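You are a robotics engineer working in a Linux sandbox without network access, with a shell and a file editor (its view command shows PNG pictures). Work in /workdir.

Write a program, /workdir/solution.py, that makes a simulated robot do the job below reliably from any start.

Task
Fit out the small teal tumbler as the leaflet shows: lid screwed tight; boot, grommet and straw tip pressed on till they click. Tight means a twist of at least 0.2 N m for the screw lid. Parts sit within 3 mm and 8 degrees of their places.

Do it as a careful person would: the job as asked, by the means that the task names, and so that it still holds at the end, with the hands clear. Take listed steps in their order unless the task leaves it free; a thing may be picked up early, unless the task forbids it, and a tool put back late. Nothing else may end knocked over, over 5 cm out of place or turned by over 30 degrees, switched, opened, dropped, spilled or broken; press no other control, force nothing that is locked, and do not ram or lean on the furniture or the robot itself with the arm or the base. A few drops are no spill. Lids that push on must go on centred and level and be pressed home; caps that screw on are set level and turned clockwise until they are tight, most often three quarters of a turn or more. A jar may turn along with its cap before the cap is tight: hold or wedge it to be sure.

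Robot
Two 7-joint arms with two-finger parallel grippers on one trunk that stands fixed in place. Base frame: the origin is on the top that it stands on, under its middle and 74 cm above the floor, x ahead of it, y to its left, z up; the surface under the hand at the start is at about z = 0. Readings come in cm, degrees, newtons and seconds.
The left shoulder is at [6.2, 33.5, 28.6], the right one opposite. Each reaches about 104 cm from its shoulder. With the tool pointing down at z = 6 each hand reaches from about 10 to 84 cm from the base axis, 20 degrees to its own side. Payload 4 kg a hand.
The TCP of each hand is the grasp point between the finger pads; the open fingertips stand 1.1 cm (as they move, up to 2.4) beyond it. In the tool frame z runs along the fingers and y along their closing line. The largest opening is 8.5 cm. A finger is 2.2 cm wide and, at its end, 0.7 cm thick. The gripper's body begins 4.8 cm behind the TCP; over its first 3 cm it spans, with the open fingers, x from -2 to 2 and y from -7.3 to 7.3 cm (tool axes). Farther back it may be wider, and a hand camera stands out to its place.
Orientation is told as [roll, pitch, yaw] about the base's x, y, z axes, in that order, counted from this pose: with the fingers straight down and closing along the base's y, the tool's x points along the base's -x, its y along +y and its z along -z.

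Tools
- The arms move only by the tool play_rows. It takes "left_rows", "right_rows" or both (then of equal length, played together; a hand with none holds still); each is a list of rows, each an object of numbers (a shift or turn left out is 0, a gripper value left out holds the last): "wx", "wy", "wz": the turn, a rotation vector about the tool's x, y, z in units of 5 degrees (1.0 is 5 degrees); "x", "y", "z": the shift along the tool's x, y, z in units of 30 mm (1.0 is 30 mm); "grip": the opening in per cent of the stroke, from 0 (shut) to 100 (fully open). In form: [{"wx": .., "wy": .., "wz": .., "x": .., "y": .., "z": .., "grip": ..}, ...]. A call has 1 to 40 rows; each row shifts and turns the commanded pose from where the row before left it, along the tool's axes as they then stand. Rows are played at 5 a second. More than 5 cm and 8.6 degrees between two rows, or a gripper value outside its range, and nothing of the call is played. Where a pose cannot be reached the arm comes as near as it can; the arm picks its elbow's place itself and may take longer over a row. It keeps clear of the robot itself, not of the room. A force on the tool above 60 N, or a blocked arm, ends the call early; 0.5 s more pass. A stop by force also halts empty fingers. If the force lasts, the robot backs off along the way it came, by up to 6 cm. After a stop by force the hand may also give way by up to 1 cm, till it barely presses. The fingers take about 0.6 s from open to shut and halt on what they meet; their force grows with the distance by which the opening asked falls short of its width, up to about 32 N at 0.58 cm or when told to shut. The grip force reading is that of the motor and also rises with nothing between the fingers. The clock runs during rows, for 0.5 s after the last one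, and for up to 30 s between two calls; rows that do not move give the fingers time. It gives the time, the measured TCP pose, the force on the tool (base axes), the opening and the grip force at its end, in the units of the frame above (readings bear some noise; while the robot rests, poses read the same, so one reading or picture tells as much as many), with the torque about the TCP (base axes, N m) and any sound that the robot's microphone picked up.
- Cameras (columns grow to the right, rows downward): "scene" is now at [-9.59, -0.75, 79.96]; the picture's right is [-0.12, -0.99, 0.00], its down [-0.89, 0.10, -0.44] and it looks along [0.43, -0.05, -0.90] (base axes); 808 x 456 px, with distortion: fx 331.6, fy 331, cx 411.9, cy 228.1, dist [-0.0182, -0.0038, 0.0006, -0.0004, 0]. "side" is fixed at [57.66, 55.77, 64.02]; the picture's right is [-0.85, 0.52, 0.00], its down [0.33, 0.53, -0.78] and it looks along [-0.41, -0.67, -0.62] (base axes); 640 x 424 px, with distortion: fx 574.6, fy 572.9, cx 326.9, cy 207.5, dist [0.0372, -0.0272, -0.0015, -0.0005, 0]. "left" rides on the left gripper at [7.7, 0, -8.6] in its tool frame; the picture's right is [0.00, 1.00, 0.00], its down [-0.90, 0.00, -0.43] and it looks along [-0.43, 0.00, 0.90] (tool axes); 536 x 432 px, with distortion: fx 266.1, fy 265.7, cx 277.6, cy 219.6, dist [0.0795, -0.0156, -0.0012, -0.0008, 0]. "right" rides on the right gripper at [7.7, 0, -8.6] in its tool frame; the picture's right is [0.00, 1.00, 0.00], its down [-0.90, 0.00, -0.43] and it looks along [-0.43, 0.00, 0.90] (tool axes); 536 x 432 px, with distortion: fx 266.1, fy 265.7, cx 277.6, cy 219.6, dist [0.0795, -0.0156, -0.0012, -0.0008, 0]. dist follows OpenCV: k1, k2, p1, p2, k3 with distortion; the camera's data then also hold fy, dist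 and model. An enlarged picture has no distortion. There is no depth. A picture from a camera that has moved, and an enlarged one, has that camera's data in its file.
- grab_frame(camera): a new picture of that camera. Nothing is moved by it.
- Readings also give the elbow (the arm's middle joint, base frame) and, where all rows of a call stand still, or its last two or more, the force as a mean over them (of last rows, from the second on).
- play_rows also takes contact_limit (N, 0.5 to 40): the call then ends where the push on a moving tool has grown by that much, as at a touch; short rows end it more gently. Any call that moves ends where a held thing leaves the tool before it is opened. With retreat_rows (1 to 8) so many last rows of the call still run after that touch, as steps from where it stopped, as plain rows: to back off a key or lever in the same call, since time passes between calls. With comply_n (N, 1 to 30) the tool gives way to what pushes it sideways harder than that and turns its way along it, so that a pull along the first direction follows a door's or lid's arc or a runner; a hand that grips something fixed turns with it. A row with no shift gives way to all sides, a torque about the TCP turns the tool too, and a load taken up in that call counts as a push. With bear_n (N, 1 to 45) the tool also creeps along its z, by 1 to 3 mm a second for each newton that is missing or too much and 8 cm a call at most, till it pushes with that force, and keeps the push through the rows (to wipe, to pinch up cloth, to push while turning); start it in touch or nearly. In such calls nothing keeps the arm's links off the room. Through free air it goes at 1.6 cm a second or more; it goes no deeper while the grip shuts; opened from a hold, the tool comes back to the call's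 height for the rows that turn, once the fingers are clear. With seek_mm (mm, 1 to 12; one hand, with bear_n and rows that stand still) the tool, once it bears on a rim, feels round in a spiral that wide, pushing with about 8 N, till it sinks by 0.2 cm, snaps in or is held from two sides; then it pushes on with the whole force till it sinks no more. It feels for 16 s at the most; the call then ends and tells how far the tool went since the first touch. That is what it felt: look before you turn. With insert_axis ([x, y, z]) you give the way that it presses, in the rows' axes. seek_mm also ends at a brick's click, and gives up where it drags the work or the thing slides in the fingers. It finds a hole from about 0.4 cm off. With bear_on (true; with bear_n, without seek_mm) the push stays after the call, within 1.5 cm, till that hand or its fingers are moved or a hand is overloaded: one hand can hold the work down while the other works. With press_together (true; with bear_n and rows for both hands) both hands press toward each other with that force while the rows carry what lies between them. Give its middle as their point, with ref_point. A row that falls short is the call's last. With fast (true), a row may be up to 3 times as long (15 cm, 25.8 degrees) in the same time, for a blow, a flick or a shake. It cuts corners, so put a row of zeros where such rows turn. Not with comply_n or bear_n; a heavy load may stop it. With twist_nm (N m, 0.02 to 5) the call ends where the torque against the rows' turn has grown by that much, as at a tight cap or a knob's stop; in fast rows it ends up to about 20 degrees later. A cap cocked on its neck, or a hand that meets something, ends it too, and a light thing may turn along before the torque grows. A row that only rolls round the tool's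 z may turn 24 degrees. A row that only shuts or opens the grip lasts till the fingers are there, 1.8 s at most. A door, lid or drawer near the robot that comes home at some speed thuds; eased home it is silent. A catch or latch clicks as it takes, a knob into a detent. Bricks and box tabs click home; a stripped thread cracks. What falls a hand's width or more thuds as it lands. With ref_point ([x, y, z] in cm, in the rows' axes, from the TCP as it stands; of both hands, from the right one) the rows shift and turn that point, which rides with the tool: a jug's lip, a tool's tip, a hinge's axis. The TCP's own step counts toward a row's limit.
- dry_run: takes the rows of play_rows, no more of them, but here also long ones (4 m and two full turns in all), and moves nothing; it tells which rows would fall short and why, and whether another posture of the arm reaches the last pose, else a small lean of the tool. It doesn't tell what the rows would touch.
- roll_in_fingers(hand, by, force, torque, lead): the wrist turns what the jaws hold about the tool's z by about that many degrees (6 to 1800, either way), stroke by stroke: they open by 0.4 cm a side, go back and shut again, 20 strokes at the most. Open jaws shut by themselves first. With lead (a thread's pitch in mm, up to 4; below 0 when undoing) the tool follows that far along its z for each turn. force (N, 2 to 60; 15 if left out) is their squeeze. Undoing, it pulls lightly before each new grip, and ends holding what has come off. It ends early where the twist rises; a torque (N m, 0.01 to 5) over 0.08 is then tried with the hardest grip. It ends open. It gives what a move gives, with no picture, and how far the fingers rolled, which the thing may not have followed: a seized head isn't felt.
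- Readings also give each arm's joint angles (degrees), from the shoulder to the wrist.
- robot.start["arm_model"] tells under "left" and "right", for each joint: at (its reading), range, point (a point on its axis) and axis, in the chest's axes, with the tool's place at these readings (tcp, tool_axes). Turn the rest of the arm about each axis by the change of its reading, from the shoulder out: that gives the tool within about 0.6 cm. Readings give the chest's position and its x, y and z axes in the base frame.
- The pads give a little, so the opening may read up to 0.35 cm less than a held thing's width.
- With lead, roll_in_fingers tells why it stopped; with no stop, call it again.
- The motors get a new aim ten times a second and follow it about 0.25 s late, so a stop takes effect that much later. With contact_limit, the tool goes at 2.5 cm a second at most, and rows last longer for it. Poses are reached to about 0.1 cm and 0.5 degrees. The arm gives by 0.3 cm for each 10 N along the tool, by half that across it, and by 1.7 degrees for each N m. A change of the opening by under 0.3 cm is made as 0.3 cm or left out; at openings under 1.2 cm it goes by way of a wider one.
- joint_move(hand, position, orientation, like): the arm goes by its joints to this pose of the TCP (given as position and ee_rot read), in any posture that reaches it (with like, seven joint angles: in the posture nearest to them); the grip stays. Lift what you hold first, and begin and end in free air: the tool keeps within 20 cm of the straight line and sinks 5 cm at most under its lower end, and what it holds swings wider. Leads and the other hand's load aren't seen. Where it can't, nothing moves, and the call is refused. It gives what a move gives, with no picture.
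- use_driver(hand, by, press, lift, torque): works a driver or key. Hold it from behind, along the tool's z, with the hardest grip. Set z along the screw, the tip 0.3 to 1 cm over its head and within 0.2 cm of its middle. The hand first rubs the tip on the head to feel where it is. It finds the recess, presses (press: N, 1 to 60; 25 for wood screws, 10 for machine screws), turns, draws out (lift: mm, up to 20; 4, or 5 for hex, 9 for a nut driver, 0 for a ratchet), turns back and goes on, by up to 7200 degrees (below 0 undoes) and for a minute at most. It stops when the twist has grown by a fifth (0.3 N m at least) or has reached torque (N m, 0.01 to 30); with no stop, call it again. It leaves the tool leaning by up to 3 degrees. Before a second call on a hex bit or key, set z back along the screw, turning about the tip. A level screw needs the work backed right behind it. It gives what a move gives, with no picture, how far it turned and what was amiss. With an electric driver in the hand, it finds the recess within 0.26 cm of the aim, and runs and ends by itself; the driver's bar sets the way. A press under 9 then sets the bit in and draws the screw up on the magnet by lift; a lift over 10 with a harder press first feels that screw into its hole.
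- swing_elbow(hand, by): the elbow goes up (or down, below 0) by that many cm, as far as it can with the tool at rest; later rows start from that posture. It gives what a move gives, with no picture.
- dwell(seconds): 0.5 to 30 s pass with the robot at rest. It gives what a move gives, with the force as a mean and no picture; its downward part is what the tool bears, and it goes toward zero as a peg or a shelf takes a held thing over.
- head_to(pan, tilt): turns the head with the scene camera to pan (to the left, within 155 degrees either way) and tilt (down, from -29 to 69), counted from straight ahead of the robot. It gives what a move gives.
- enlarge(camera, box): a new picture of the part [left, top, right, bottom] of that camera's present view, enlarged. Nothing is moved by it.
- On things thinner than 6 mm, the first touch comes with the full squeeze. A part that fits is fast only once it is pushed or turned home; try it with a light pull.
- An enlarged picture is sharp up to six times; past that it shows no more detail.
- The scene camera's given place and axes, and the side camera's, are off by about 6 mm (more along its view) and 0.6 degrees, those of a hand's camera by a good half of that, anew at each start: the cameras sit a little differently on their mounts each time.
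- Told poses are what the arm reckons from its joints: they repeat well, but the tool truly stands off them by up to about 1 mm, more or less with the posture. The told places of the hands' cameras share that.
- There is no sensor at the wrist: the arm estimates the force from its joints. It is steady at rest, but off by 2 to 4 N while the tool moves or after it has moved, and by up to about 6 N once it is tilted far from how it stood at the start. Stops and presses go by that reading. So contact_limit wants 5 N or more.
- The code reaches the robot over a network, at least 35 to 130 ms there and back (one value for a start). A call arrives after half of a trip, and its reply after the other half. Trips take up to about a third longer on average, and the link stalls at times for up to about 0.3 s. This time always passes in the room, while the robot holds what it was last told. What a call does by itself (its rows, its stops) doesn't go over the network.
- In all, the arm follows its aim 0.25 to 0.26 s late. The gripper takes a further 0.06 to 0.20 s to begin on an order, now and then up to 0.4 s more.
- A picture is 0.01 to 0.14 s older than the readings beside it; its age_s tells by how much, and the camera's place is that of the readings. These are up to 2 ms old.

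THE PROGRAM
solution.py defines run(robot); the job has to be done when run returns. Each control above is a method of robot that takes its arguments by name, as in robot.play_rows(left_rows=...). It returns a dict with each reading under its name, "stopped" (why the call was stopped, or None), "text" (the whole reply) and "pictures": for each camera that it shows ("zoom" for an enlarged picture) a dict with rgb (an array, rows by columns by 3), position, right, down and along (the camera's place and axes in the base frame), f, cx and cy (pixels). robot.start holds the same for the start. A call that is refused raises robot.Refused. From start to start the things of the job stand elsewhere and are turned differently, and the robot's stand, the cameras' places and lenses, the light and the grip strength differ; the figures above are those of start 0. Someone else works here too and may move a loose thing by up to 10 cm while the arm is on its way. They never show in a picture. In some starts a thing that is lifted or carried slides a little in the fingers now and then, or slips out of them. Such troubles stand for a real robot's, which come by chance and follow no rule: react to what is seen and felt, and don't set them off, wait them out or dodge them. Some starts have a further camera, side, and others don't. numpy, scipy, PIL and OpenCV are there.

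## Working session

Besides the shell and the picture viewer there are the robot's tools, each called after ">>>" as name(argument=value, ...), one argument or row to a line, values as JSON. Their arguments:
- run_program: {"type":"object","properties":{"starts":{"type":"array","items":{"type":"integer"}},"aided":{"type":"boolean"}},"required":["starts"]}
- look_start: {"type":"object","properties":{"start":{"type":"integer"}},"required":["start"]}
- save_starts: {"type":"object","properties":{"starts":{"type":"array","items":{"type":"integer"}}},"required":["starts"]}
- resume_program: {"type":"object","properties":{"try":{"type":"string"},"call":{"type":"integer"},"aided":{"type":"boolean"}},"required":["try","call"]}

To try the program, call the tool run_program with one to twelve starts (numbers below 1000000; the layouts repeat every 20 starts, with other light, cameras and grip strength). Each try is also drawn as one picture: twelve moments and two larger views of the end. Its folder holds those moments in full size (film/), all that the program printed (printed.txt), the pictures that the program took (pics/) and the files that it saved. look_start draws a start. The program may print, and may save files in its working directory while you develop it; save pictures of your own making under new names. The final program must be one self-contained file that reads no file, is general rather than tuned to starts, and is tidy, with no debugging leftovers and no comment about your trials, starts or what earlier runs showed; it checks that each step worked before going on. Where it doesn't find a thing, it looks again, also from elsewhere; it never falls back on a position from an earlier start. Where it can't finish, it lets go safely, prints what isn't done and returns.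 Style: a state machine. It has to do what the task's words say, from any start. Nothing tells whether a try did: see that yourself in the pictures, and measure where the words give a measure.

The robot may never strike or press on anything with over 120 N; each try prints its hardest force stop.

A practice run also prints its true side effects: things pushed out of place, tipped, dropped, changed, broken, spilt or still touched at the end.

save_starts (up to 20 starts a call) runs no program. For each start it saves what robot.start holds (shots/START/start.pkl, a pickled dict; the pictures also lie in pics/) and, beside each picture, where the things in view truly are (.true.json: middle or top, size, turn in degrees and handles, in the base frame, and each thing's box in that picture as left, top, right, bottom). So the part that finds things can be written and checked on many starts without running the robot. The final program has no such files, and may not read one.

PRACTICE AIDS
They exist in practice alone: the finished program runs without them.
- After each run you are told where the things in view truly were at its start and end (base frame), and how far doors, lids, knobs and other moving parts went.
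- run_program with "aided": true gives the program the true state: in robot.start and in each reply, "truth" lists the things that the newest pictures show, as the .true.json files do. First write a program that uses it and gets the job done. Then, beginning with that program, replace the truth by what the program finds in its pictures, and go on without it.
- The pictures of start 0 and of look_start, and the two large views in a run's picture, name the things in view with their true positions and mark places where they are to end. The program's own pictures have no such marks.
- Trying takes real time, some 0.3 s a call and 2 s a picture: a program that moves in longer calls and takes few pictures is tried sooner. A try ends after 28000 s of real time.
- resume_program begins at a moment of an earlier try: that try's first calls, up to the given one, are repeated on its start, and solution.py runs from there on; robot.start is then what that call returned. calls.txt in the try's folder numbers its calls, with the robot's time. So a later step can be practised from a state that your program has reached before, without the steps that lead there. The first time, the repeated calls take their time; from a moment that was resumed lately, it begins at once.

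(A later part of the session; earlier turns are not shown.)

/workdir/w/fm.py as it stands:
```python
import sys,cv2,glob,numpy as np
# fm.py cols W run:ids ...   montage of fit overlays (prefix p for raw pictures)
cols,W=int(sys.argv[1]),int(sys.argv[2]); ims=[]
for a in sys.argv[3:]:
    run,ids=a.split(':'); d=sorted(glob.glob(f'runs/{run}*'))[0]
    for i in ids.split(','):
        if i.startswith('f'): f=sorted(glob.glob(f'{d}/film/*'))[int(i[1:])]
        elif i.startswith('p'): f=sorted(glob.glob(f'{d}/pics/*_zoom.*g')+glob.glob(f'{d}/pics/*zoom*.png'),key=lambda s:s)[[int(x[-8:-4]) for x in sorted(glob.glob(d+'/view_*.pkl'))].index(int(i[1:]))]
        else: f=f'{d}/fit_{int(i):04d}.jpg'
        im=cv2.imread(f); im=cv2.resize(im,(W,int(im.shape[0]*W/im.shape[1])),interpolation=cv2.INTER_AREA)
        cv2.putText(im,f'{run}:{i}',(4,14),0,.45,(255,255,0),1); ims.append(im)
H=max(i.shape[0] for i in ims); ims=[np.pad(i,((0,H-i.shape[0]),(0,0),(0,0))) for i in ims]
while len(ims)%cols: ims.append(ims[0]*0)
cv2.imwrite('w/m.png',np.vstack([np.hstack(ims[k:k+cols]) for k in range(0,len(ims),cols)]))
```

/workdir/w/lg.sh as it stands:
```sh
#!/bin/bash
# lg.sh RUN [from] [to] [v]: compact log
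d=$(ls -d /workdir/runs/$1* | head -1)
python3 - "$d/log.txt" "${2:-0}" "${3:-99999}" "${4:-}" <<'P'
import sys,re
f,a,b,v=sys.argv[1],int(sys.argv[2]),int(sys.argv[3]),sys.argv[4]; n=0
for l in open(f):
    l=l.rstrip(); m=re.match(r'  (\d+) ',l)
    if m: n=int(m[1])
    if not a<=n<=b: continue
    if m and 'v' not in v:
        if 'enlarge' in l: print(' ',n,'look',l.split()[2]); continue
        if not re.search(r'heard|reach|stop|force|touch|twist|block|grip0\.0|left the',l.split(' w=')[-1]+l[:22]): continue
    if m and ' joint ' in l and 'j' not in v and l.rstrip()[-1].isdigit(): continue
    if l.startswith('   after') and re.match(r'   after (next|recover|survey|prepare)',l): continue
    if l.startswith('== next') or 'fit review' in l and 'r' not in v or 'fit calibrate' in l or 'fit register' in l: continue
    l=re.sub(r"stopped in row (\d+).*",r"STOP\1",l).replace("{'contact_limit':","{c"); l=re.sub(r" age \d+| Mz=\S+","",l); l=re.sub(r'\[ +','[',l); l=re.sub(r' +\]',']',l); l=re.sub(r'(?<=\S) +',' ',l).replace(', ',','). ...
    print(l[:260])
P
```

>>> run_program(
  starts=[412,413,414,415,416,417,418,419,422,423,425,428],
  aided=true,
)

```text
start 412: the program ran to its end; ended at 788 s after 466 calls; force stops 0; side effects: none; picture: runs/039_start412/film.png
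truly, at the start (base frame, cm): silicone boot middle [24.6, -0.7, 1.3], turned -91.0 degrees; ring handle middle [27.2, 12.4, 5.9], turned -65.0 degrees; seal ring middle [23.4, 21.6, 2.9], turned -65.0 degrees; drinking straw middle [29.2, -25.1, 9.1], turned -116.0 degrees; daisy topper middle [21.3, -16.2, 3.2], turned -116.0 degrees; small teal tumbler middle [35.5, 13.7, 4.6], turned -55.0 degrees; screw lid middle [35.2, -19.8, 2.8], turned -122.0 degrees; straw grommet middle [31.1, -9.8, 0.9], turned 31.0 degrees; straw tip middle [18.8, -21.1, 3.9], turned -116.0 degrees; tumbler leaflet middle [56.8, -0.9, 13.3], turned -91.0 degrees; cup parts board middle [31.1, 18.3, 4.6], turned -65.0 degrees; lid parts board middle [26.7, -18.8, 1.7], turned -116.0 degrees; mica tub middle [61.5, -62.0, 3.5], turned -74.0 degrees
truly, at the end (base frame, cm): silicone boot middle [24.8, -0.9, 1.3], turned -137.0 degrees; ring handle middle [23.2, -1.2, 8.4], turned -166.0 degrees; seal ring middle [24.7, -0.8, 12.9], turned -65.0 degrees; drinking straw middle [24.7, -0.8, 10.1], turned -123.0 degrees; daisy topper middle [24.8, -0.9, 15.3], turned -106.0 degrees; small teal tumbler middle [24.8, -0.9, 6.8], turned -166.0 degrees; screw lid middle [24.8, -0.9, 12.8], turned 117.0 degrees; straw grommet middle [24.8, -0.9, 14.0], turned 89.0 degrees; straw tip middle [24.8, -0.9, 19.4], turned -136.0 degrees
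[314] straw: it catches on the way in
[466] The tumbler is fitted out.
cpu 85

start 413: the program ran to its end; ended at 717 s after 444 calls; force stops 0; side effects: none; picture: runs/039_start413/film.png
truly, at the start (base frame, cm): silicone boot middle [23.0, -0.5, 1.3], turned -86.0 degrees; ring handle middle [25.4, 15.1, 5.9], turned -98.0 degrees; seal ring middle [27.3, 24.8, 2.9], turned -98.0 degrees; drinking straw middle [29.9, -26.0, 9.1], turned -106.0 degrees; daisy topper middle [20.6, -18.6, 3.2], turned -106.0 degrees; small teal tumbler middle [34.5, 16.4, 4.6], turned 143.0 degrees; screw lid middle [35.3, -20.6, 2.8], turned 114.0 degrees; straw grommet middle [22.1, -13.4, 2.0], turned -106.0 degrees; straw tip middle [19.1, -23.9, 3.9], turned -106.0 degrees; tumbler leaflet middle [55.6, 1.3, 13.3], turned -89.0 degrees; lid parts board middle [26.4, -20.3, 1.7], turned -106.0 degrees; cup parts board middle [31.9, 17.9, 4.6], turned -98.0 degrees; mica tub middle [61.5, -62.0, 3.5], turned -74.0 degrees
truly, at the end (base frame, cm): silicone boot middle [23.3, -0.3, 1.3], turned -127.0 degrees; ring handle middle [21.8, -0.7, 8.4], turned -162.0 degrees; seal ring middle [23.3, -0.3, 12.9], turned -96.0 degrees; drinking straw middle [23.3, -0.4, 10.1], turned -73.0 degrees; daisy topper middle [23.2, -0.3, 15.3], turned -103.0 degrees; small teal tumbler middle [23.3, -0.3, 6.8], turned -119.0 degrees; screw lid middle [23.3, -0.3, 12.8], turned -2.0 degrees; straw grommet middle [23.3, -0.3, 14.0], turned -117.0 degrees; straw tip middle [23.3, -0.3, 19.4], turned -120.0 degrees
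[444] The tumbler is fitted out.
cpu 86

start 414: the program ran to its end; ended at 889 s after 523 calls; force stops 0; side effects: none; picture: runs/039_start414/film.png
truly, at the start (base frame, cm): silicone boot middle [17.1, 11.8, 1.3], turned -70.0 degrees; ring handle middle [18.1, 27.8, 5.9], turned -90.0 degrees; seal ring middle [18.6, 37.7, 2.9], turned -90.0 degrees; drinking straw middle [26.0, -14.2, 9.1], turned -106.0 degrees; daisy topper middle [16.7, -6.8, 3.2], turned -106.0 degrees; small teal tumbler middle [31.1, 26.4, 4.6], turned -61.0 degrees; screw lid middle [30.0, -8.8, 2.8], turned -33.0 degrees; straw grommet middle [18.2, -1.5, 2.0], turned -106.0 degrees; straw tip middle [15.1, -12.1, 3.9], turned -106.0 degrees; tumbler leaflet middle [50.3, 10.4, 13.3], turned -88.0 degrees; mica tub middle [57.5, 65.0, 3.5], turned -104.0 degrees; cup parts board middle [24.1, 31.4, 4.6], turned -90.0 degrees; lid parts board middle [22.4, -8.5, 1.7], turned -106.0 degrees; mica tub middle [55.5, 73.0, 3.5], turned -106.0 degrees
truly, at the end (base frame, cm): silicone boot middle [17.4, 11.8, 1.3], turned -114.0 degrees; ring handle middle [16.0, 11.3, 8.4], turned -160.0 degrees; seal ring middle [17.4, 11.8, 12.9], turned -106.0 degrees; drinking straw middle [17.4, 11.9, 10.1], turned -138.0 degrees; daisy topper middle [17.4, 11.8, 15.3], turned -159.0 degrees; small teal tumbler middle [17.4, 11.8, 6.8], turned 80.0 degrees; screw lid middle [17.4, 11.8, 12.8], turned -122.0 degrees; straw grommet middle [17.4, 11.8, 14.0], turned -92.0 degrees; straw tip middle [17.4, 11.8, 19.4], turned -50.0 degrees
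[33] boot: it lies elsewhere
[40] tumbler: it lies elsewhere
[119] handle: it lies elsewhere
[168] seal: it lies elsewhere
[181] seal: the right hand fell short: stopped in row 3 (right hand): the force on the tool changed by as much as was asked; the commanded pose now lies on the row's line, as far along as the tool got
[523] The tumbler is fitted out.
cpu 119

start 415: the program ran to its end; ended at 1184 s after 639 calls; force stops 0; side effects: none; picture: runs/039_start415/film.png
truly, at the start (base frame, cm): silicone boot middle [23.5, 1.7, 1.3], turned -112.0 degrees; ring handle middle [26.7, 14.2, 5.9], turned -82.0 degrees; seal ring middle [25.8, 24.1, 2.9], turned -82.0 degrees; drinking straw middle [33.8, -23.5, 9.1], turned -94.0 degrees; daisy topper middle [23.2, -18.2, 3.2], turned -94.0 degrees; small teal tumbler middle [36.1, 19.7, 4.6], turned 91.0 degrees; screw lid middle [36.2, -11.9, 2.8], turned 176.0 degrees; straw grommet middle [22.9, -5.7, 0.8], turned 177.0 degrees; straw tip middle [22.8, -23.7, 3.9], turned -94.0 degrees; tumbler leaflet middle [56.0, -0.6, 13.3], turned -89.0 degrees; lid parts board middle [29.2, -18.6, 1.7], turned -94.0 degrees; cup parts board middle [32.1, 18.7, 4.6], turned -82.0 degrees; mica tub middle [61.5, -62.0, 3.5], turned -74.0 degrees
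truly, at the end (base frame, cm): silicone boot middle [33.0, 2.2, 1.3], turned -128.0 degrees; ring handle middle [31.5, 1.9, 8.4], turned -165.0 degrees; seal ring middle [33.0, 2.2, 12.9], turned -130.0 degrees; drinking straw middle [33.0, 2.1, 10.1], turned -99.0 degrees; daisy topper middle [32.9, 2.3, 15.3], turned -105.0 degrees; small teal tumbler middle [33.0, 2.2, 6.8], turned 89.0 degrees; screw lid middle [33.0, 2.2, 12.8], turned 70.0 degrees; straw grommet middle [33.0, 2.2, 14.0], turned 140.0 degrees; straw tip middle [33.0, 2.2, 19.4], turned -119.0 degrees
[217] lid: it is not seen in its place
[220] lid: it is not seen in its place
[283] lid: the lid is nowhere to be seen
[297] lid: it is not seen in its place
[300] lid: it is not seen in its place
[365] lid: the lid is nowhere to be seen
[639] The tumbler is fitted out.
cpu 252

start 416: the program ran to its end; ended at 690 s after 426 calls; force stops 0; side effects: none; picture: runs/039_start416/film.png
truly, at the start (base frame, cm): silicone boot middle [25.0, -3.6, 1.3], turned -81.0 degrees; ring handle middle [22.5, 20.0, 5.9], turned -117.0 degrees; seal ring middle [27.4, 28.6, 2.9], turned -117.0 degrees; drinking straw middle [33.2, -23.3, 9.1], turned -89.0 degrees; daisy topper middle [22.2, -19.0, 3.2], turned -89.0 degrees; small teal tumbler middle [33.3, 14.3, 4.6], turned -22.0 degrees; screw lid middle [34.2, -11.9, 2.8], turned 17.0 degrees; straw grommet middle [22.1, -13.5, 2.0], turned -89.0 degrees; straw tip middle [22.3, -24.5, 3.9], turned -89.0 degrees; tumbler leaflet middle [56.4, -4.3, 13.3], turned -92.0 degrees; cup parts board middle [29.5, 20.6, 4.6], turned -117.0 degrees; lid parts board middle [28.2, -18.9, 1.7], turned -89.0 degrees
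truly, at the end (base frame, cm): silicone boot middle [25.5, -3.7, 1.3], turned -131.0 degrees; ring handle middle [24.0, -4.0, 8.4], turned -169.0 degrees; seal ring middle [25.5, -3.7, 12.9], turned 150.0 degrees; drinking straw middle [25.6, -3.7, 10.1], turned -44.0 degrees; daisy topper middle [25.5, -3.7, 15.3], turned -109.0 degrees; small teal tumbler middle [25.5, -3.7, 6.8], turned -19.0 degrees; screw lid middle [25.5, -3.7, 12.8], turned -117.0 degrees; straw grommet middle [25.5, -3.7, 14.0], turned -90.0 degrees; straw tip middle [25.5, -3.7, 19.3], turned -131.0 degrees
[426] The tumbler is fitted out.
cpu 84

start 417: the program ran to its end; ended at 793 s after 484 calls; force stops 0; side effects: none; picture: runs/039_start417/film.png
truly, at the start (base frame, cm): silicone boot middle [29.3, -2.1, 1.3], turned -122.0 degrees; ring handle middle [27.8, 13.0, 5.9], turned -82.0 degrees; seal ring middle [26.9, 22.9, 2.9], turned -82.0 degrees; drinking straw middle [40.0, -23.5, 9.1], turned -82.0 degrees; daisy topper middle [28.5, -20.6, 3.2], turned -82.0 degrees; small teal tumbler middle [42.6, 11.1, 4.6], turned 29.0 degrees; screw lid middle [35.3, -24.4, 2.8], turned -87.0 degrees; straw grommet middle [27.7, -15.1, 2.0], turned -82.0 degrees; straw tip middle [29.3, -26.0, 3.9], turned -82.0 degrees; tumbler leaflet middle [61.9, 1.8, 13.3], turned -90.0 degrees; lid parts board middle [34.4, -19.7, 1.7], turned -82.0 degrees; cup parts board middle [33.3, 17.5, 4.6], turned -82.0 degrees; mica tub middle [66.5, -62.0, 3.5], turned -74.0 degrees
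truly, at the end (base frame, cm): silicone boot middle [29.8, -2.0, 1.3], turned -163.0 degrees; ring handle middle [28.3, -2.4, 8.4], turned -164.0 degrees; seal ring middle [29.7, -1.9, 12.9], turned -111.0 degrees; drinking straw middle [29.8, -1.9, 10.1], turned -21.0 degrees; daisy topper middle [29.8, -2.0, 15.3], turned -103.0 degrees; small teal tumbler middle [29.8, -2.0, 6.8], turned -135.0 degrees; screw lid middle [29.8, -2.0, 12.8], turned 139.0 degrees; straw grommet middle [29.8, -2.0, 14.0], turned -105.0 degrees; straw tip middle [29.7, -1.9, 19.3], turned -55.0 degrees
[109] tumbler: it does not click
[484] The tumbler is fitted out.
cpu 124

start 418: the program ran to its end; ended at 664 s after 436 calls; force stops 0; side effects: none; picture: runs/039_start418/film.png
truly, at the start (base frame, cm): silicone boot middle [30.8, -1.5, 1.3], turned -94.0 degrees; ring handle middle [31.5, 11.0, 5.9], turned -86.0 degrees; seal ring middle [31.3, 20.9, 2.9], turned -86.0 degrees; drinking straw middle [35.6, -28.8, 9.1], turned -105.0 degrees; daisy topper middle [26.2, -21.6, 3.2], turned -105.0 degrees; small teal tumbler middle [41.3, 12.0, 4.6], turned -70.0 degrees; screw lid middle [34.7, -17.6, 2.8], turned 107.0 degrees; straw grommet middle [27.7, -16.3, 2.0], turned -105.0 degrees; straw tip middle [24.7, -26.9, 3.9], turned -105.0 degrees; tumbler leaflet middle [60.8, -6.3, 13.3], turned -91.0 degrees; lid parts board middle [32.0, -23.2, 1.7], turned -105.0 degrees; cup parts board middle [37.2, 15.1, 4.6], turned -86.0 degrees
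truly, at the end (base frame, cm): silicone boot middle [31.5, -1.6, 1.3], turned -140.0 degrees; ring handle middle [30.0, -2.1, 8.4], turned -167.0 degrees; seal ring middle [31.4, -1.7, 12.9], turned -174.0 degrees; drinking straw middle [31.5, -1.6, 10.1], turned -16.0 degrees; daisy topper middle [31.4, -1.7, 15.3], turned -106.0 degrees; small teal tumbler middle [31.5, -1.6, 6.8], turned -164.0 degrees; screw lid middle [31.5, -1.6, 12.8], turned -11.0 degrees; straw grommet middle [31.5, -1.6, 14.0], turned -136.0 degrees; straw tip middle [31.5, -1.6, 19.3], turned -65.0 degrees
[436] The tumbler is fitted out.
cpu 84

start 419: the program ran to its end; ended at 859 s after 527 calls; force stops 0; side effects: none; picture: runs/039_start419/film.png
truly, at the start (base frame, cm): silicone boot middle [25.6, -1.2, 1.3], turned -61.0 degrees; ring handle middle [21.0, 18.7, 5.9], turned -102.0 degrees; seal ring middle [23.6, 28.3, 2.9], turned -102.0 degrees; drinking straw middle [34.3, -23.5, 9.1], turned -89.0 degrees; daisy topper middle [23.2, -19.2, 3.2], turned -89.0 degrees; small teal tumbler middle [33.9, 14.5, 4.6], turned -57.0 degrees; screw lid middle [31.6, -11.9, 2.8], turned 166.0 degrees; straw grommet middle [23.1, -13.7, 2.0], turned -89.0 degrees; straw tip middle [23.3, -24.7, 3.9], turned -89.0 degrees; tumbler leaflet middle [54.3, 1.4, 13.3], turned -84.0 degrees; cup parts board middle [27.6, 21.1, 4.6], turned -102.0 degrees; lid parts board middle [29.2, -19.1, 1.7], turned -89.0 degrees
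truly, at the end (base frame, cm): silicone boot middle [25.7, -1.5, 1.3], turned -106.0 degrees; ring handle middle [24.2, -1.9, 8.4], turned -165.0 degrees; seal ring middle [25.7, -1.5, 12.9], turned -101.0 degrees; drinking straw middle [25.7, -1.5, 10.1], turned -13.0 degrees; daisy topper middle [25.7, -1.5, 15.3], turned -103.0 degrees; small teal tumbler middle [25.7, -1.5, 6.8], turned -85.0 degrees; screw lid middle [25.7, -1.5, 12.8], turned 23.0 degrees; straw grommet middle [25.7, -1.5, 14.0], turned -42.0 degrees; straw tip middle [25.7, -1.5, 19.3], turned -135.0 degrees
[70] tumbler: it catches on the way in
[199] lid: it catches on the way in
[210] lid: it catches on the way in
[318] grommet: it slipped out of the fingers
[335] grommet: it sits askew
[343] grommet: it sits askew
[527] The tumbler is fitted out.
cpu 107

start 422: the program ran to its end; ended at 1025 s after 541 calls; force stops 0; side effects: none; picture: runs/039_start422/film.png
truly, at the start (base frame, cm): silicone boot middle [27.3, -13.4, 1.3], turned -86.0 degrees; ring handle middle [26.4, 9.2, 5.9], turned -98.0 degrees; seal ring middle [28.3, 19.0, 2.9], turned -98.0 degrees; drinking straw middle [39.5, -34.4, 9.1], turned -87.0 degrees; daisy topper middle [28.3, -30.6, 3.2], turned -87.0 degrees; small teal tumbler middle [40.0, 1.9, 4.6], turned -100.0 degrees; screw lid middle [36.7, -21.4, 2.8], turned -123.0 degrees; straw grommet middle [27.9, -25.1, 2.0], turned -87.0 degrees; straw tip middle [28.6, -36.1, 3.9], turned -87.0 degrees; tumbler leaflet middle [59.0, -11.0, 13.3], turned -90.0 degrees; lid parts board middle [34.2, -30.2, 1.7], turned -87.0 degrees; cup parts board middle [32.9, 12.0, 4.6], turned -98.0 degrees; mica tub middle [66.5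, -72.0, 3.5], turned -74.0 degrees
truly, at the end (base frame, cm): silicone boot middle [25.1, -3.3, 1.3], turned -118.0 degrees; ring handle middle [23.8, -3.8, 8.4], turned -158.0 degrees; seal ring middle [25.1, -3.3, 12.9], turned -148.0 degrees; drinking straw middle [25.2, -3.3, 10.1], turned -85.0 degrees; daisy topper middle [25.1, -3.3, 15.3], turned -97.0 degrees; small teal tumbler middle [25.1, -3.3, 6.8], turned 180.0 degrees; screw lid middle [25.1, -3.3, 12.8], turned 128.0 degrees; straw grommet middle [25.1, -3.3, 14.0], turned -120.0 degrees; straw tip middle [25.1, -3.3, 19.3], turned -90.0 degrees
[116] handle: it is not where it was seen
[409] daisy: it is not where it was seen
[541] The tumbler is fitted out.
cpu 288

start 423: the program ran to its end; ended at 710 s after 439 calls; force stops 0; side effects: none; picture: runs/039_start423/film.png
truly, at the start (base frame, cm): silicone boot middle [18.8, -4.2, 1.3], turned -89.0 degrees; ring handle middle [20.4, 12.2, 5.9], turned -86.0 degrees; seal ring middle [20.2, 22.1, 2.9], turned -86.0 degrees; drinking straw middle [28.6, -28.1, 9.1], turned -106.0 degrees; daisy topper middle [19.2, -20.8, 3.2], turned -106.0 degrees; small teal tumbler middle [35.3, 10.7, 4.6], turned -6.0 degrees; screw lid middle [36.0, -15.6, 2.2], turned -9.0 degrees; straw grommet middle [20.7, -15.5, 2.0], turned -106.0 degrees; straw tip middle [17.7, -26.1, 3.9], turned -106.0 degrees; tumbler leaflet middle [51.0, -2.0, 13.3], turned -92.0 degrees; cup parts board middle [26.1, 16.3, 4.6], turned -86.0 degrees; lid parts board middle [25.0, -22.5, 1.7], turned -106.0 degrees
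truly, at the end (base frame, cm): silicone boot middle [19.1, -4.7, 1.3], turned -139.0 degrees; ring handle middle [17.7, -5.0, 8.4], turned -171.0 degrees; seal ring middle [19.1, -4.7, 12.9], turned -75.0 degrees; drinking straw middle [19.1, -4.7, 10.1], turned -165.0 degrees; daisy topper middle [19.0, -4.7, 15.3], turned -109.0 degrees; small teal tumbler middle [19.1, -4.7, 6.8], turned 175.0 degrees; screw lid middle [19.1, -4.7, 12.8], turned -81.0 degrees; straw grommet middle [19.1, -4.7, 14.0], turned -150.0 degrees; straw tip middle [19.1, -4.7, 19.4], turned -94.0 degrees
[439] The tumbler is fitted out.
cpu 82

start 425: the program ran to its end; ended at 785 s after 458 calls; force stops 0; side effects: none; picture: runs/039_start425/film.png
truly, at the start (base frame, cm): silicone boot middle [23.6, -3.1, 1.3], turned -78.0 degrees; ring handle middle [22.9, 13.4, 5.9], turned -89.0 degrees; seal ring middle [23.1, 23.3, 2.9], turned -89.0 degrees; drinking straw middle [32.5, -26.0, 9.1], turned -98.0 degrees; daisy topper middle [22.2, -20.0, 3.2], turned -98.0 degrees; small teal tumbler middle [32.0, 22.1, 4.6], turned -40.0 degrees; screw lid middle [34.2, -13.4, 2.8], turned 58.0 degrees; straw grommet middle [23.0, -14.5, 2.0], turned -98.0 degrees; straw tip middle [21.4, -25.4, 3.9], turned -98.0 degrees; tumbler leaflet middle [53.7, -3.3, 13.3], turned -85.0 degrees; cup parts board middle [28.8, 17.2, 4.6], turned -89.0 degrees; lid parts board middle [28.2, -20.8, 1.7], turned -98.0 degrees; mica tub middle [61.5, -62.0, 3.5], turned -74.0 degrees
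truly, at the end (base frame, cm): silicone boot middle [23.7, -2.9, 1.3], turned -123.0 degrees; ring handle middle [22.3, -3.2, 8.4], turned -167.0 degrees; seal ring middle [23.7, -2.9, 12.9], turned -168.0 degrees; drinking straw middle [23.8, -2.9, 10.1], turned -52.0 degrees; daisy topper middle [23.7, -2.9, 15.3], turned -106.0 degrees; small teal tumbler middle [23.7, -2.9, 6.8], turned -130.0 degrees; screw lid middle [23.7, -2.9, 12.8], turned -78.0 degrees; straw grommet middle [23.7, -2.9, 14.0], turned -88.0 degrees; straw tip middle [23.7, -2.9, 19.4], turned -146.0 degrees
[33] boot: no hand can take it where it lies
[33] boot: no hand can get at it
[55] tumbler: it has moved
[458] The tumbler is fitted out.
cpu 118

start 428: the program ran to its end; ended at 791 s after 550 calls; force stops 0; side effects: none; picture: runs/039_start428/film.png
truly, at the start (base frame, cm): silicone boot middle [22.8, 0.7, 1.3], turned -91.0 degrees; ring handle middle [22.0, 18.0, 5.9], turned -97.0 degrees; seal ring middle [23.7, 27.8, 2.9], turned -97.0 degrees; drinking straw middle [31.3, -25.0, 9.1], turned -95.0 degrees; daisy topper middle [20.7, -19.6, 3.2], turned -95.0 degrees; small teal tumbler middle [37.3, 25.8, 4.6], turned -107.0 degrees; screw lid middle [33.7, -20.4, 2.8], turned 173.0 degrees; straw grommet middle [22.6, -9.8, 1.0], turned -62.0 degrees; straw tip middle [20.2, -25.1, 3.9], turned -95.0 degrees; tumbler leaflet middle [53.1, -4.5, 13.3], turned -88.0 degrees; cup parts board middle [28.4, 20.9, 4.6], turned -97.0 degrees; mica tub middle [61.5, -62.0, 3.5], turned -74.0 degrees; lid parts board middle [26.7, -20.1, 1.7], turned -95.0 degrees
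truly, at the end (base frame, cm): silicone boot middle [23.0, 1.7, 1.3], turned -138.0 degrees; ring handle middle [21.7, 1.3, 8.4], turned -166.0 degrees; seal ring middle [23.1, 1.7, 12.9], turned 172.0 degrees; drinking straw middle [31.3, -25.0, 9.1], turned -95.0 degrees; daisy topper middle [20.7, -19.6, 3.2], turned -95.0 degrees; small teal tumbler middle [23.0, 1.7, 6.8], turned 14.0 degrees; screw lid middle [23.0, 1.7, 12.8], turned 52.0 degrees; straw grommet middle [20.8, 12.8, 2.6], turned -31.0 degrees; straw tip middle [20.2, -25.1, 3.9], turned -95.0 degrees
[313] grommet: it catches on the way in
[335] grommet: it catches on the way in
[357] grommet: it catches on the way in
[379] grommet: it catches on the way in
[401] grommet: it catches on the way in
[423] grommet: it catches on the way in
[445] grommet: it catches on the way in
[469] grommet: it catches on the way in
[492] grommet: it catches on the way in
[513] grommet: it catches on the way in
[518] grommet: it slipped out of the fingers
[535] grommet: it is not seen in its place
[550] Not done: grommet, straw, daisy, tip
cpu 80
```

```bash
cd /workdir; w/lg.sh 039_start428 285 336 v| grep -vE 'fit (settled|look_for|see_hold)' | cut -c1-160; python3 w/fm.py 3 520 039_start428:296,298,318 | tail -1
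```

```text
  285 enlarge right [187,171,365,314]
     fit pick:grommet score 0.86 shown 1.00 step [0.02 -0.04 0.] [0.13 0.13 -0.06]
  286 r n2 t=482.9 p=[34.75,4.03,5.74] r=[0.0,21.2,121.8] F=[-0.7,-0.9,-0.6] w=3.24 T[35.5,2.8,0.9]/51 T[22.7,0.8,6.8]/0
  287 r n6 t=484.6 p=[35.21,3.25,3.48] r=[0.1,21.2,121.8] F=[0.1,-0.7,-1.1] w=3.24 T[35.5,2.8,0.9]/51 T[22.7,0.8,6.8]/0 {c 7}
  288 r grip0.0 t=485.6 p=[35.2,3.28,3.52] r=[0.0,21.2,121.8] F=[0.5,-0.3,-0.8] w=1.43 T[35.5,2.8,0.9]/51 T[22.7,0.8,6.8]/0
  289 r n10 t=488.2 p=[35.24,3.24,7.48] r=[0.1,21.2,121.8] F=[-0.6,-1.8,-1.1] w=1.43 T[35.5,2.8,4.9]/51 T[22.7,0.8,6.8]/0 {c 15}
   after pick cpu 0.9: grommet at [35.61 2.68 4.96] err [0.11 -0.12 0.06] tilt 51.0/51
== line_up grommet [289]
  294 r n2 t=499.9 p=[23.12,2.27,21.16] r=[-0.2,-29.9,-105.1] F=[-1.8,-1.1,0.1] w=1.43 T[22.7,0.8,19.0]/0 T[22.7,0.8,6.8]/0
  295 enlarge right [174,132,384,301]
     fit cup_shift score 0.73 shown 0.44 step [-0.06 -0.09 0.02] [-0.01 0. 0.]
     held grommet at [22.64 0.68 19.12] err [-0.06 -0.12 0.12] tilt 0.1/0 | top lid at [22.66 0.69 12.85] err [-0.04 -0.11 0.05] tilt 0.0/0
  296 r n3 t=501.4 p=[23.13,2.29,17.84] r=[-0.2,-29.9,-104.6] F=[-0.6,-1.7,-1.1] w=2.0 T[22.7,0.8,15.7]/0 T[22.7,0.8,6.8]/0
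  297 enlarge right [200,177,357,303]
     fit cup_shift score 0.65 shown 0.39 step [-0.02 0.02 0.02] [-0. 0. -0.]
     held grommet at [22.67 0.75 15.77] err [-0.03 -0.05 0.07] tilt 0.2/0 | top lid at [22.63 0.71 12.85] err [-0.07 -0.09 0.05] tilt 0.0/0
   after line_up cpu 0.6: grommet at [22.67 0.75 15.77] err [-0.03 -0.05 0.07] tilt 0.2/0
== insert grommet [297]
  298 r n2 t=502.7 p=[23.12,2.23,17.56] r=[-0.2,-29.9,-104.6] F=[-0.8,-1.3,0.3] w=2.13 T[22.7,0.7,15.4]/0 T[22.7,0.8,6.8]/0
  299 r n2 t=503.7 p=[23.12,2.27,17.31] r=[-0.2,-29.9,-104.6] F=[-0.6,-0.2,0.1] w=2.13 T[22.7,0.8,15.2]/0 T[22.7,0.8,6.8]/0
  300 r n2 t=504.7 p=[23.11,2.28,16.99] r=[-0.2,-29.9,-104.6] F=[-1.2,-0.5,0.2] w=2.13 T[22.7,0.8,14.9]/0 T[22.7,0.8,6.8]/0
  301 r n9 t=506.6 p=[23.12,2.24,16.53] r=[-0.2,-29.9,-104.6] F=[0.6,-0.3,0.5] w=2.13 T[22.7,0.7,14.4]/0 T[22.7,0.8,6.8]/0 {c 6.0} STOP7
  302 r n6 t=507.9 p=[23.09,2.26,16.53] r=[0.0,-29.8,-104.8] F=[-0.8,0.1,0.3] w=2.13 T[22.7,0.8,14.4]/0 T[22.7,0.8,6.8]/0 {c 6.0} STOP3
  303 r n2 t=508.9 p=[23.09,2.28,16.52] r=[0.0,-29.8,-104.8] F=[-0.8,0.0,2.2] w=2.13 T[22.7,0.8,14.4]/0 T[22.7,0.8,6.8]/0
  304 r n2 t=509.9 p=[23.1,2.29,16.49] r=[0.0,-29.8,-104.8] F=[-0.9,-0.2,4.3] w=2.13 T[22.7,0.8,14.4]/0 T[22.7,0.8,6.8]/0
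  305 r n2 t=510.9 p=[23.1,2.27,16.49] r=[0.0,-29.7,-104.8] F=[-1.0,0.4,6.6] w=2.13 T[22.7,0.8,14.4]/0 T[22.7,0.8,6.8]/0
  306 r n2 t=511.8 p=[23.07,2.3,16.48] r=[0.1,-29.7,-104.8] F=[-0.2,-0.3,8.5] w=2.13 T[22.7,0.8,14.3]/0 T[22.7,0.9,6.8]/0
  307 r n2 t=512.8 p=[23.1,2.3,16.48] r=[0.1,-29.7,-104.8] F=[-0.7,-0.3,10.4] w=2.13 T[22.7,0.8,14.3]/0 T[22.7,0.9,6.7]/0
  308 r n2 t=513.8 p=[23.12,2.32,16.47] r=[0.1,-29.7,-104.8] F=[-1.1,-0.6,14.7] w=2.13 T[22.7,0.8,14.3]/0 T[22.7,0.9,6.7]/0
  309 r n2 t=514.8 p=[23.09,2.34,16.47] r=[0.2,-29.8,-104.8] F=[-0.1,-0.7,16.8] w=2.13 T[22.7,0.9,14.3]/0 T[22.7,0.9,6.7]/0
  310 r n2 t=515.8 p=[23.14,2.38,16.45] r=[0.1,-29.8,-104.8] F=[-1.5,-1.4,19.6] w=2.13 T[22.7,0.9,14.3]/0 T[22.7,0.9,6.7]/0
  311 r n2 t=516.8 p=[23.12,2.4,16.45] r=[0.2,-29.8,-104.8] F=[-1.0,-1.8,21.6] w=2.13 T[22.7,0.9,14.3]/0 T[22.7,0.9,6.7]/0
  312 r n2 t=517.7 p=[23.15,2.38,16.45] r=[0.1,-29.8,-104.8] F=[-1.6,-0.6,23.9] w=2.13 T[22.7,0.9,14.3]/0 T[22.7,0.9,6.7]/0
  313 r n2 t=518.7 p=[23.13,2.43,16.44] r=[0.2,-29.8,-104.9] F=[-0.5,-1.0,26.0] w=2.13 T[22.7,0.9,14.3]/0 T[22.7,0.9,6.7]/0
!! grommet: it catches on the way in
  314 r n5 t=520.3 p=[23.0,2.24,18.68] r=[0.3,-30.3,-104.9] F=[-0.7,0.7,-0.9] w=2.13 T[22.6,0.7,16.6]/0 T[22.7,0.9,6.8]/0
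   after insert cpu 0.0: grommet at [22.55 0.68 16.62] err [-0.05 -0.02 0.02] tilt 0.4/0
== line_up grommet [314]
  316 r n2 t=523.5 p=[21.83,2.11,21.13] r=[0.1,-29.9,-59.9] F=[-0.3,0.4,-1.4] w=2.13 T[22.6,0.8,19.0]/0 T[22.7,0.9,6.8]/0
  317 enlarge right [170,140,372,302]
     fit cup_shift score 0.73 shown 0.41 step [0.02 0.06 0.01] [-0. -0. -0.]
     held grommet at [22.54 0.68 19.05] err [-0.06 -0.12 0.05] tilt 0.4/0 | top lid at [22.66 0.77 12.85] err [-0.04 -0.13 0.05] tilt 0.0/0
  318 r n3 t=525.0 p=[21.95,2.21,17.8] r=[0.0,-30.2,-59.4] F=[-2.4,0.3,1.1] w=2.13 T[22.7,0.9,15.7]/0 T[22.7,0.9,6.8]/0
  319 enlarge right [189,176,346,302]
     fit cup_shift score 0.66 shown 0.39 step [0.05 -0.05 0.03] [-0.01 -0. -0.]
     held grommet at [22.7 0.73 15.76] err [0. -0.17 0.06] tilt 0.9/0 | top lid at [22.71 0.73 12.85] err [0.01 -0.17 0.05] tilt 0.0/0
   after line_up cpu 0.6: grommet at [22.7 0.73 15.76] err [0. -0.17 0.06] tilt 0.9/0
== insert grommet [319]
  320 r n2 t=526.3 p=[21.93,2.34,17.47] r=[1.2,-30.0,-61.0] F=[0.1,-1.1,-0.3] w=2.13 T[22.7,1.0,15.4]/1 T[22.7,0.9,6.8]/0
  321 r n2 t=527.3 p=[21.83,2.27,17.25] r=[1.1,-30.1,-61.0] F=[-0.4,-1.9,-1.2] w=2.13 T[22.6,0.9,15.1]/1 T[22.7,0.9,6.8]/0
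  322 r n2 t=528.3 p=[21.85,2.29,17.02] r=[1.2,-30.1,-61.0] F=[-1.0,-1.5,-0.2] w=2.13 T[22.6,1.0,14.9]/1 T[22.7,0.9,6.8]/0
  323 r n9 t=530.1 p=[21.86,2.34,16.53] r=[1.1,-30.1,-61.0] F=[-0.1,-0.2,-0.3] w=2.13 T[22.6,1.0,14.4]/1 T[22.7,0.9,6.8]/0 {c 6.0} STOP6
  324 r n6 t=531.3 p=[21.89,2.36,16.53] r=[1.2,-30.1,-61.0] F=[-0.5,0.2,-0.8] w=2.13 T[22.7,1.0,14.4]/1 T[22.7,0.9,6.8]/0 {c 6.0} STOP3
  325 r n2 t=532.3 p=[21.88,2.37,16.52] r=[1.1,-30.1,-61.0] F=[-0.6,0.1,1.0] w=2.13 T[22.7,1.0,14.4]/1 T[22.7,0.9,6.8]/0
  326 r n2 t=533.3 p=[21.86,2.33,16.52] r=[1.2,-30.0,-61.0] F=[-0.8,0.7,3.4] w=2.13 T[22.6,1.0,14.4]/1 T[22.7,0.9,6.8]/0
  327 r n2 t=534.3 p=[21.86,2.38,16.51] r=[1.1,-30.1,-61.0] F=[-0.5,-0.4,6.6] w=2.13 T[22.6,1.1,14.4]/1 T[22.7,0.9,6.8]/0
  328 r n2 t=535.3 p=[21.85,2.36,16.5] r=[1.2,-30.1,-61.0] F=[-0.5,-0.1,8.7] w=2.13 T[22.6,1.0,14.4]/1 T[22.7,0.9,6.8]/0
  329 r n2 t=536.3 p=[21.87,2.39,16.49] r=[1.1,-30.1,-61.0] F=[-0.6,-1.1,14.6] w=2.13 T[22.6,1.1,14.4]/1 T[22.7,0.9,6.7]/0
  330 r n2 t=537.2 p=[21.87,2.39,16.49] r=[1.1,-30.1,-61.0] F=[-0.6,-1.1,14.5] w=2.13 T[22.6,1.1,14.4]/1 T[22.7,0.9,6.7]/0
  331 r n2 t=538.2 p=[21.88,2.43,16.48] r=[1.1,-30.1,-61.0] F=[-0.6,-1.3,18.7] w=2.13 T[22.6,1.1,14.4]/1 T[22.7,1.0,6.7]/0
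  332 r n2 t=539.2 p=[21.87,2.44,16.48] r=[1.1,-30.2,-61.0] F=[-0.3,-1.4,20.8] w=2.13 T[22.6,1.1,14.3]/1 T[22.7,1.0,6.7]/0
  333 r n2 t=540.2 p=[21.87,2.49,16.47] r=[1.1,-30.2,-61.0] F=[-1.3,-1.5,22.9] w=2.13 T[22.6,1.1,14.3]/1 T[22.7,1.0,6.7]/0
  334 r n2 t=541.2 p=[21.87,2.52,16.46] r=[1.1,-30.4,-60.6] F=[-0.9,-2.6,22.7] w=2.13 T[22.6,1.2,14.3]/1 T[22.7,1.0,6.7]/1
  335 r n2 t=542.3 p=[21.87,2.5,16.46] r=[1.1,-30.3,-60.6] F=[-1.0,-2.4,26.0] w=2.13 T[22.7,1.2,14.3]/1 T[22.7,1.0,6.7]/0
!! grommet: it catches on the way in
  336 r n5 t=543.9 p=[21.95,2.35,18.69] r=[0.9,-30.2,-60.5] F=[-0.2,-0.8,-1.6] w=2.13 T[22.7,1.0,16.6]/1 T[22.8,1.0,6.8]/0
   after insert cpu 0.0: grommet at [22.71 0.87 16.65] err [0.01 -0.13 0.05] tilt 0.1/1
== line_up grommet [336][ WARN:0@0.009] global loadsave.cpp:275 findDecoder imread_('runs/039_start428/fit_0296.jpg'): can't open/read file: check file path/integrity
Traceback (most recent call last):
  File "/workdir/w/fm.py", line 10, in <module>
    im=cv2.imread(f); im=cv2.resize(im,(W,int(im.shape[0]*W/im.shape[1])),interpolation=cv2.INTER_AREA)
                                              ^^^^^^^^
AttributeError: 'NoneType' object has no attribute 'shape'
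```

```bash
cd /workdir; grep -n -A22 'def hand_balls' src/*.py | cut -d- -f3- ; grep -A8 'def fingertip' src/*.py | cut -d- -f2-; cat w/st.py; ls runs/039_start428/state* | grep -A12 -m1 '025' | xargs -n1 basename | tr '\n' ' '
```

```text
src/20_kinematics.py:65:def hand_balls(opening):
    """Balls (x, y, z, radius in the tool frame) that cover the gripper and the wrist."""
    h, e = opening / 2, fingertip(opening)
    finger = [(x, h + 0.35, e - 0.35, 0.36) for x in (-0.75, 0., 0.75)]
    finger += [(x, h + 0.7, e - back, 0.7) for x in (-0.45, 0.45) for back in (1.2, 2.2, 3.2)]
    for x in (-0.7, 0.7):
        finger += [(x, h + 0.6, e - 5., 1.2), (x, h + 2., e - 4.9, 1.2), (x, 5.9, -7.6, 1.3),
                   (x, h / 2 + 3.9, e / 2 - 6.2, 1.2), (x, 2.3, -7.5, 2.2)]
    body = [(0, 0, -11.5, 4.), (0, 0, -15.5, 4.2), (0, 0, -20, 4.3), (0, 0, -25.5, 4.7),
            (0, 0, -HAND, 5.), (8.3, 0, -11.2, 2.2), (5.3, 0, -13, 1.2), (-4.4, 0, -11.4, 2.4)]
    body += [(6.6, y, -17, 2.3) for y in (-3, 0, 3)]
    return np.array(finger + [(x, -y, z, r) for x, y, z, r in finger] + body)


def link_balls(side, joints):
    """Balls (base frame) that cover the upper arm and the forearm."""
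    elbow, wrist, _ = forward(side, joints)
    centres = [shoulder(side) + (elbow - shoulder(side)) * t for t in (0.2, 0.4, 0.6, 0.8, 1.)]
    centres += [elbow + (wrist - elbow) * t for t in (0.2, 0.4, 0.6, 0.8)]
    centres = np.stack(centres, -2)
    return np.concatenate([centres, np.full(centres.shape[:-1] + (1,), 5.3)], -1)


src/20_kinematics.py:def fingertip(opening):
    """How far the fingertips stand beyond the TCP."""
    return 1.1 + 5.715 * (np.sqrt(1 - (opening / 11.43 - 0.1) ** 2) - 0.766)


def hand_balls(opening):
    """Balls (x, y, z, radius in the tool frame) that cover the gripper and the wrist."""
    h, e = opening / 2, fingertip(opening)
    finger = [(x, h + 0.35, e - 0.35, 0.36) for x in (-0.75, 0., 0.75)]
import glob,pickle,io,time,sys,numpy as np
for _f in sorted(glob.glob('/workdir/src/[0-7]*.py')): exec(compile(open(_f).read(),_f,'exec'))
np.set_printoptions(legacy="1.25",precision=2,suppress=True,linewidth=200)
def state(r,n):
    f=sorted(glob.glob(f'/workdir/runs/{r}*/state_{n:04d}_*.pkl'),key=__import__('os').path.getmtime)[-1]
    start={f'{s}_{k}':[0,0,0] for s in SIDES for k in('position','ee_rot')}
    job=Job(SimpleNamespace(start=start)); objs=[job, job.link, job.room, *job.arms, *job.room.fixtures, *job.room.parts]
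    class U(pickle.Unpickler):
        def persistent_load(self,k):
            if isinstance(k,int): return objs[k]
            return globals()[k[1]] if k[0]=='c' else State[k[1]] if k[0]=='s' else job.room.parts[k[1]].grasps[min(k[2],len(job.room.parts[k[1]].grasps)-1)]
    for o,d in zip(objs,U(open(f,'rb')).load()[1]): vars(o).update(d)
    return job
def put(arm,q):
    T=forward(arm.side,q)[2]; R=arm.link.readings; s=arm.side
    R[s+'_joint angles']=q; R[s+'_position']=T[:3,3]; R[s+'_ee_rot']=Rotation.from_matrix((T@HANG)[:3,:3]).as_euler('xyz',degrees=True); arm.aim=T
state_0251_pick.pkl state_0264_hand_over.pkl state_0265_lay_down.pkl state_0271_inspect.pkl state_0271_next.pkl state_0276_pick.pkl state_0289_line_up.pkl state_0289_next.pkl state_0297_insert.pkl state_0314_line_up.pkl state_0319_insert.pkl state_0336_line_up.pkl state_0341_insert.pkl 
```

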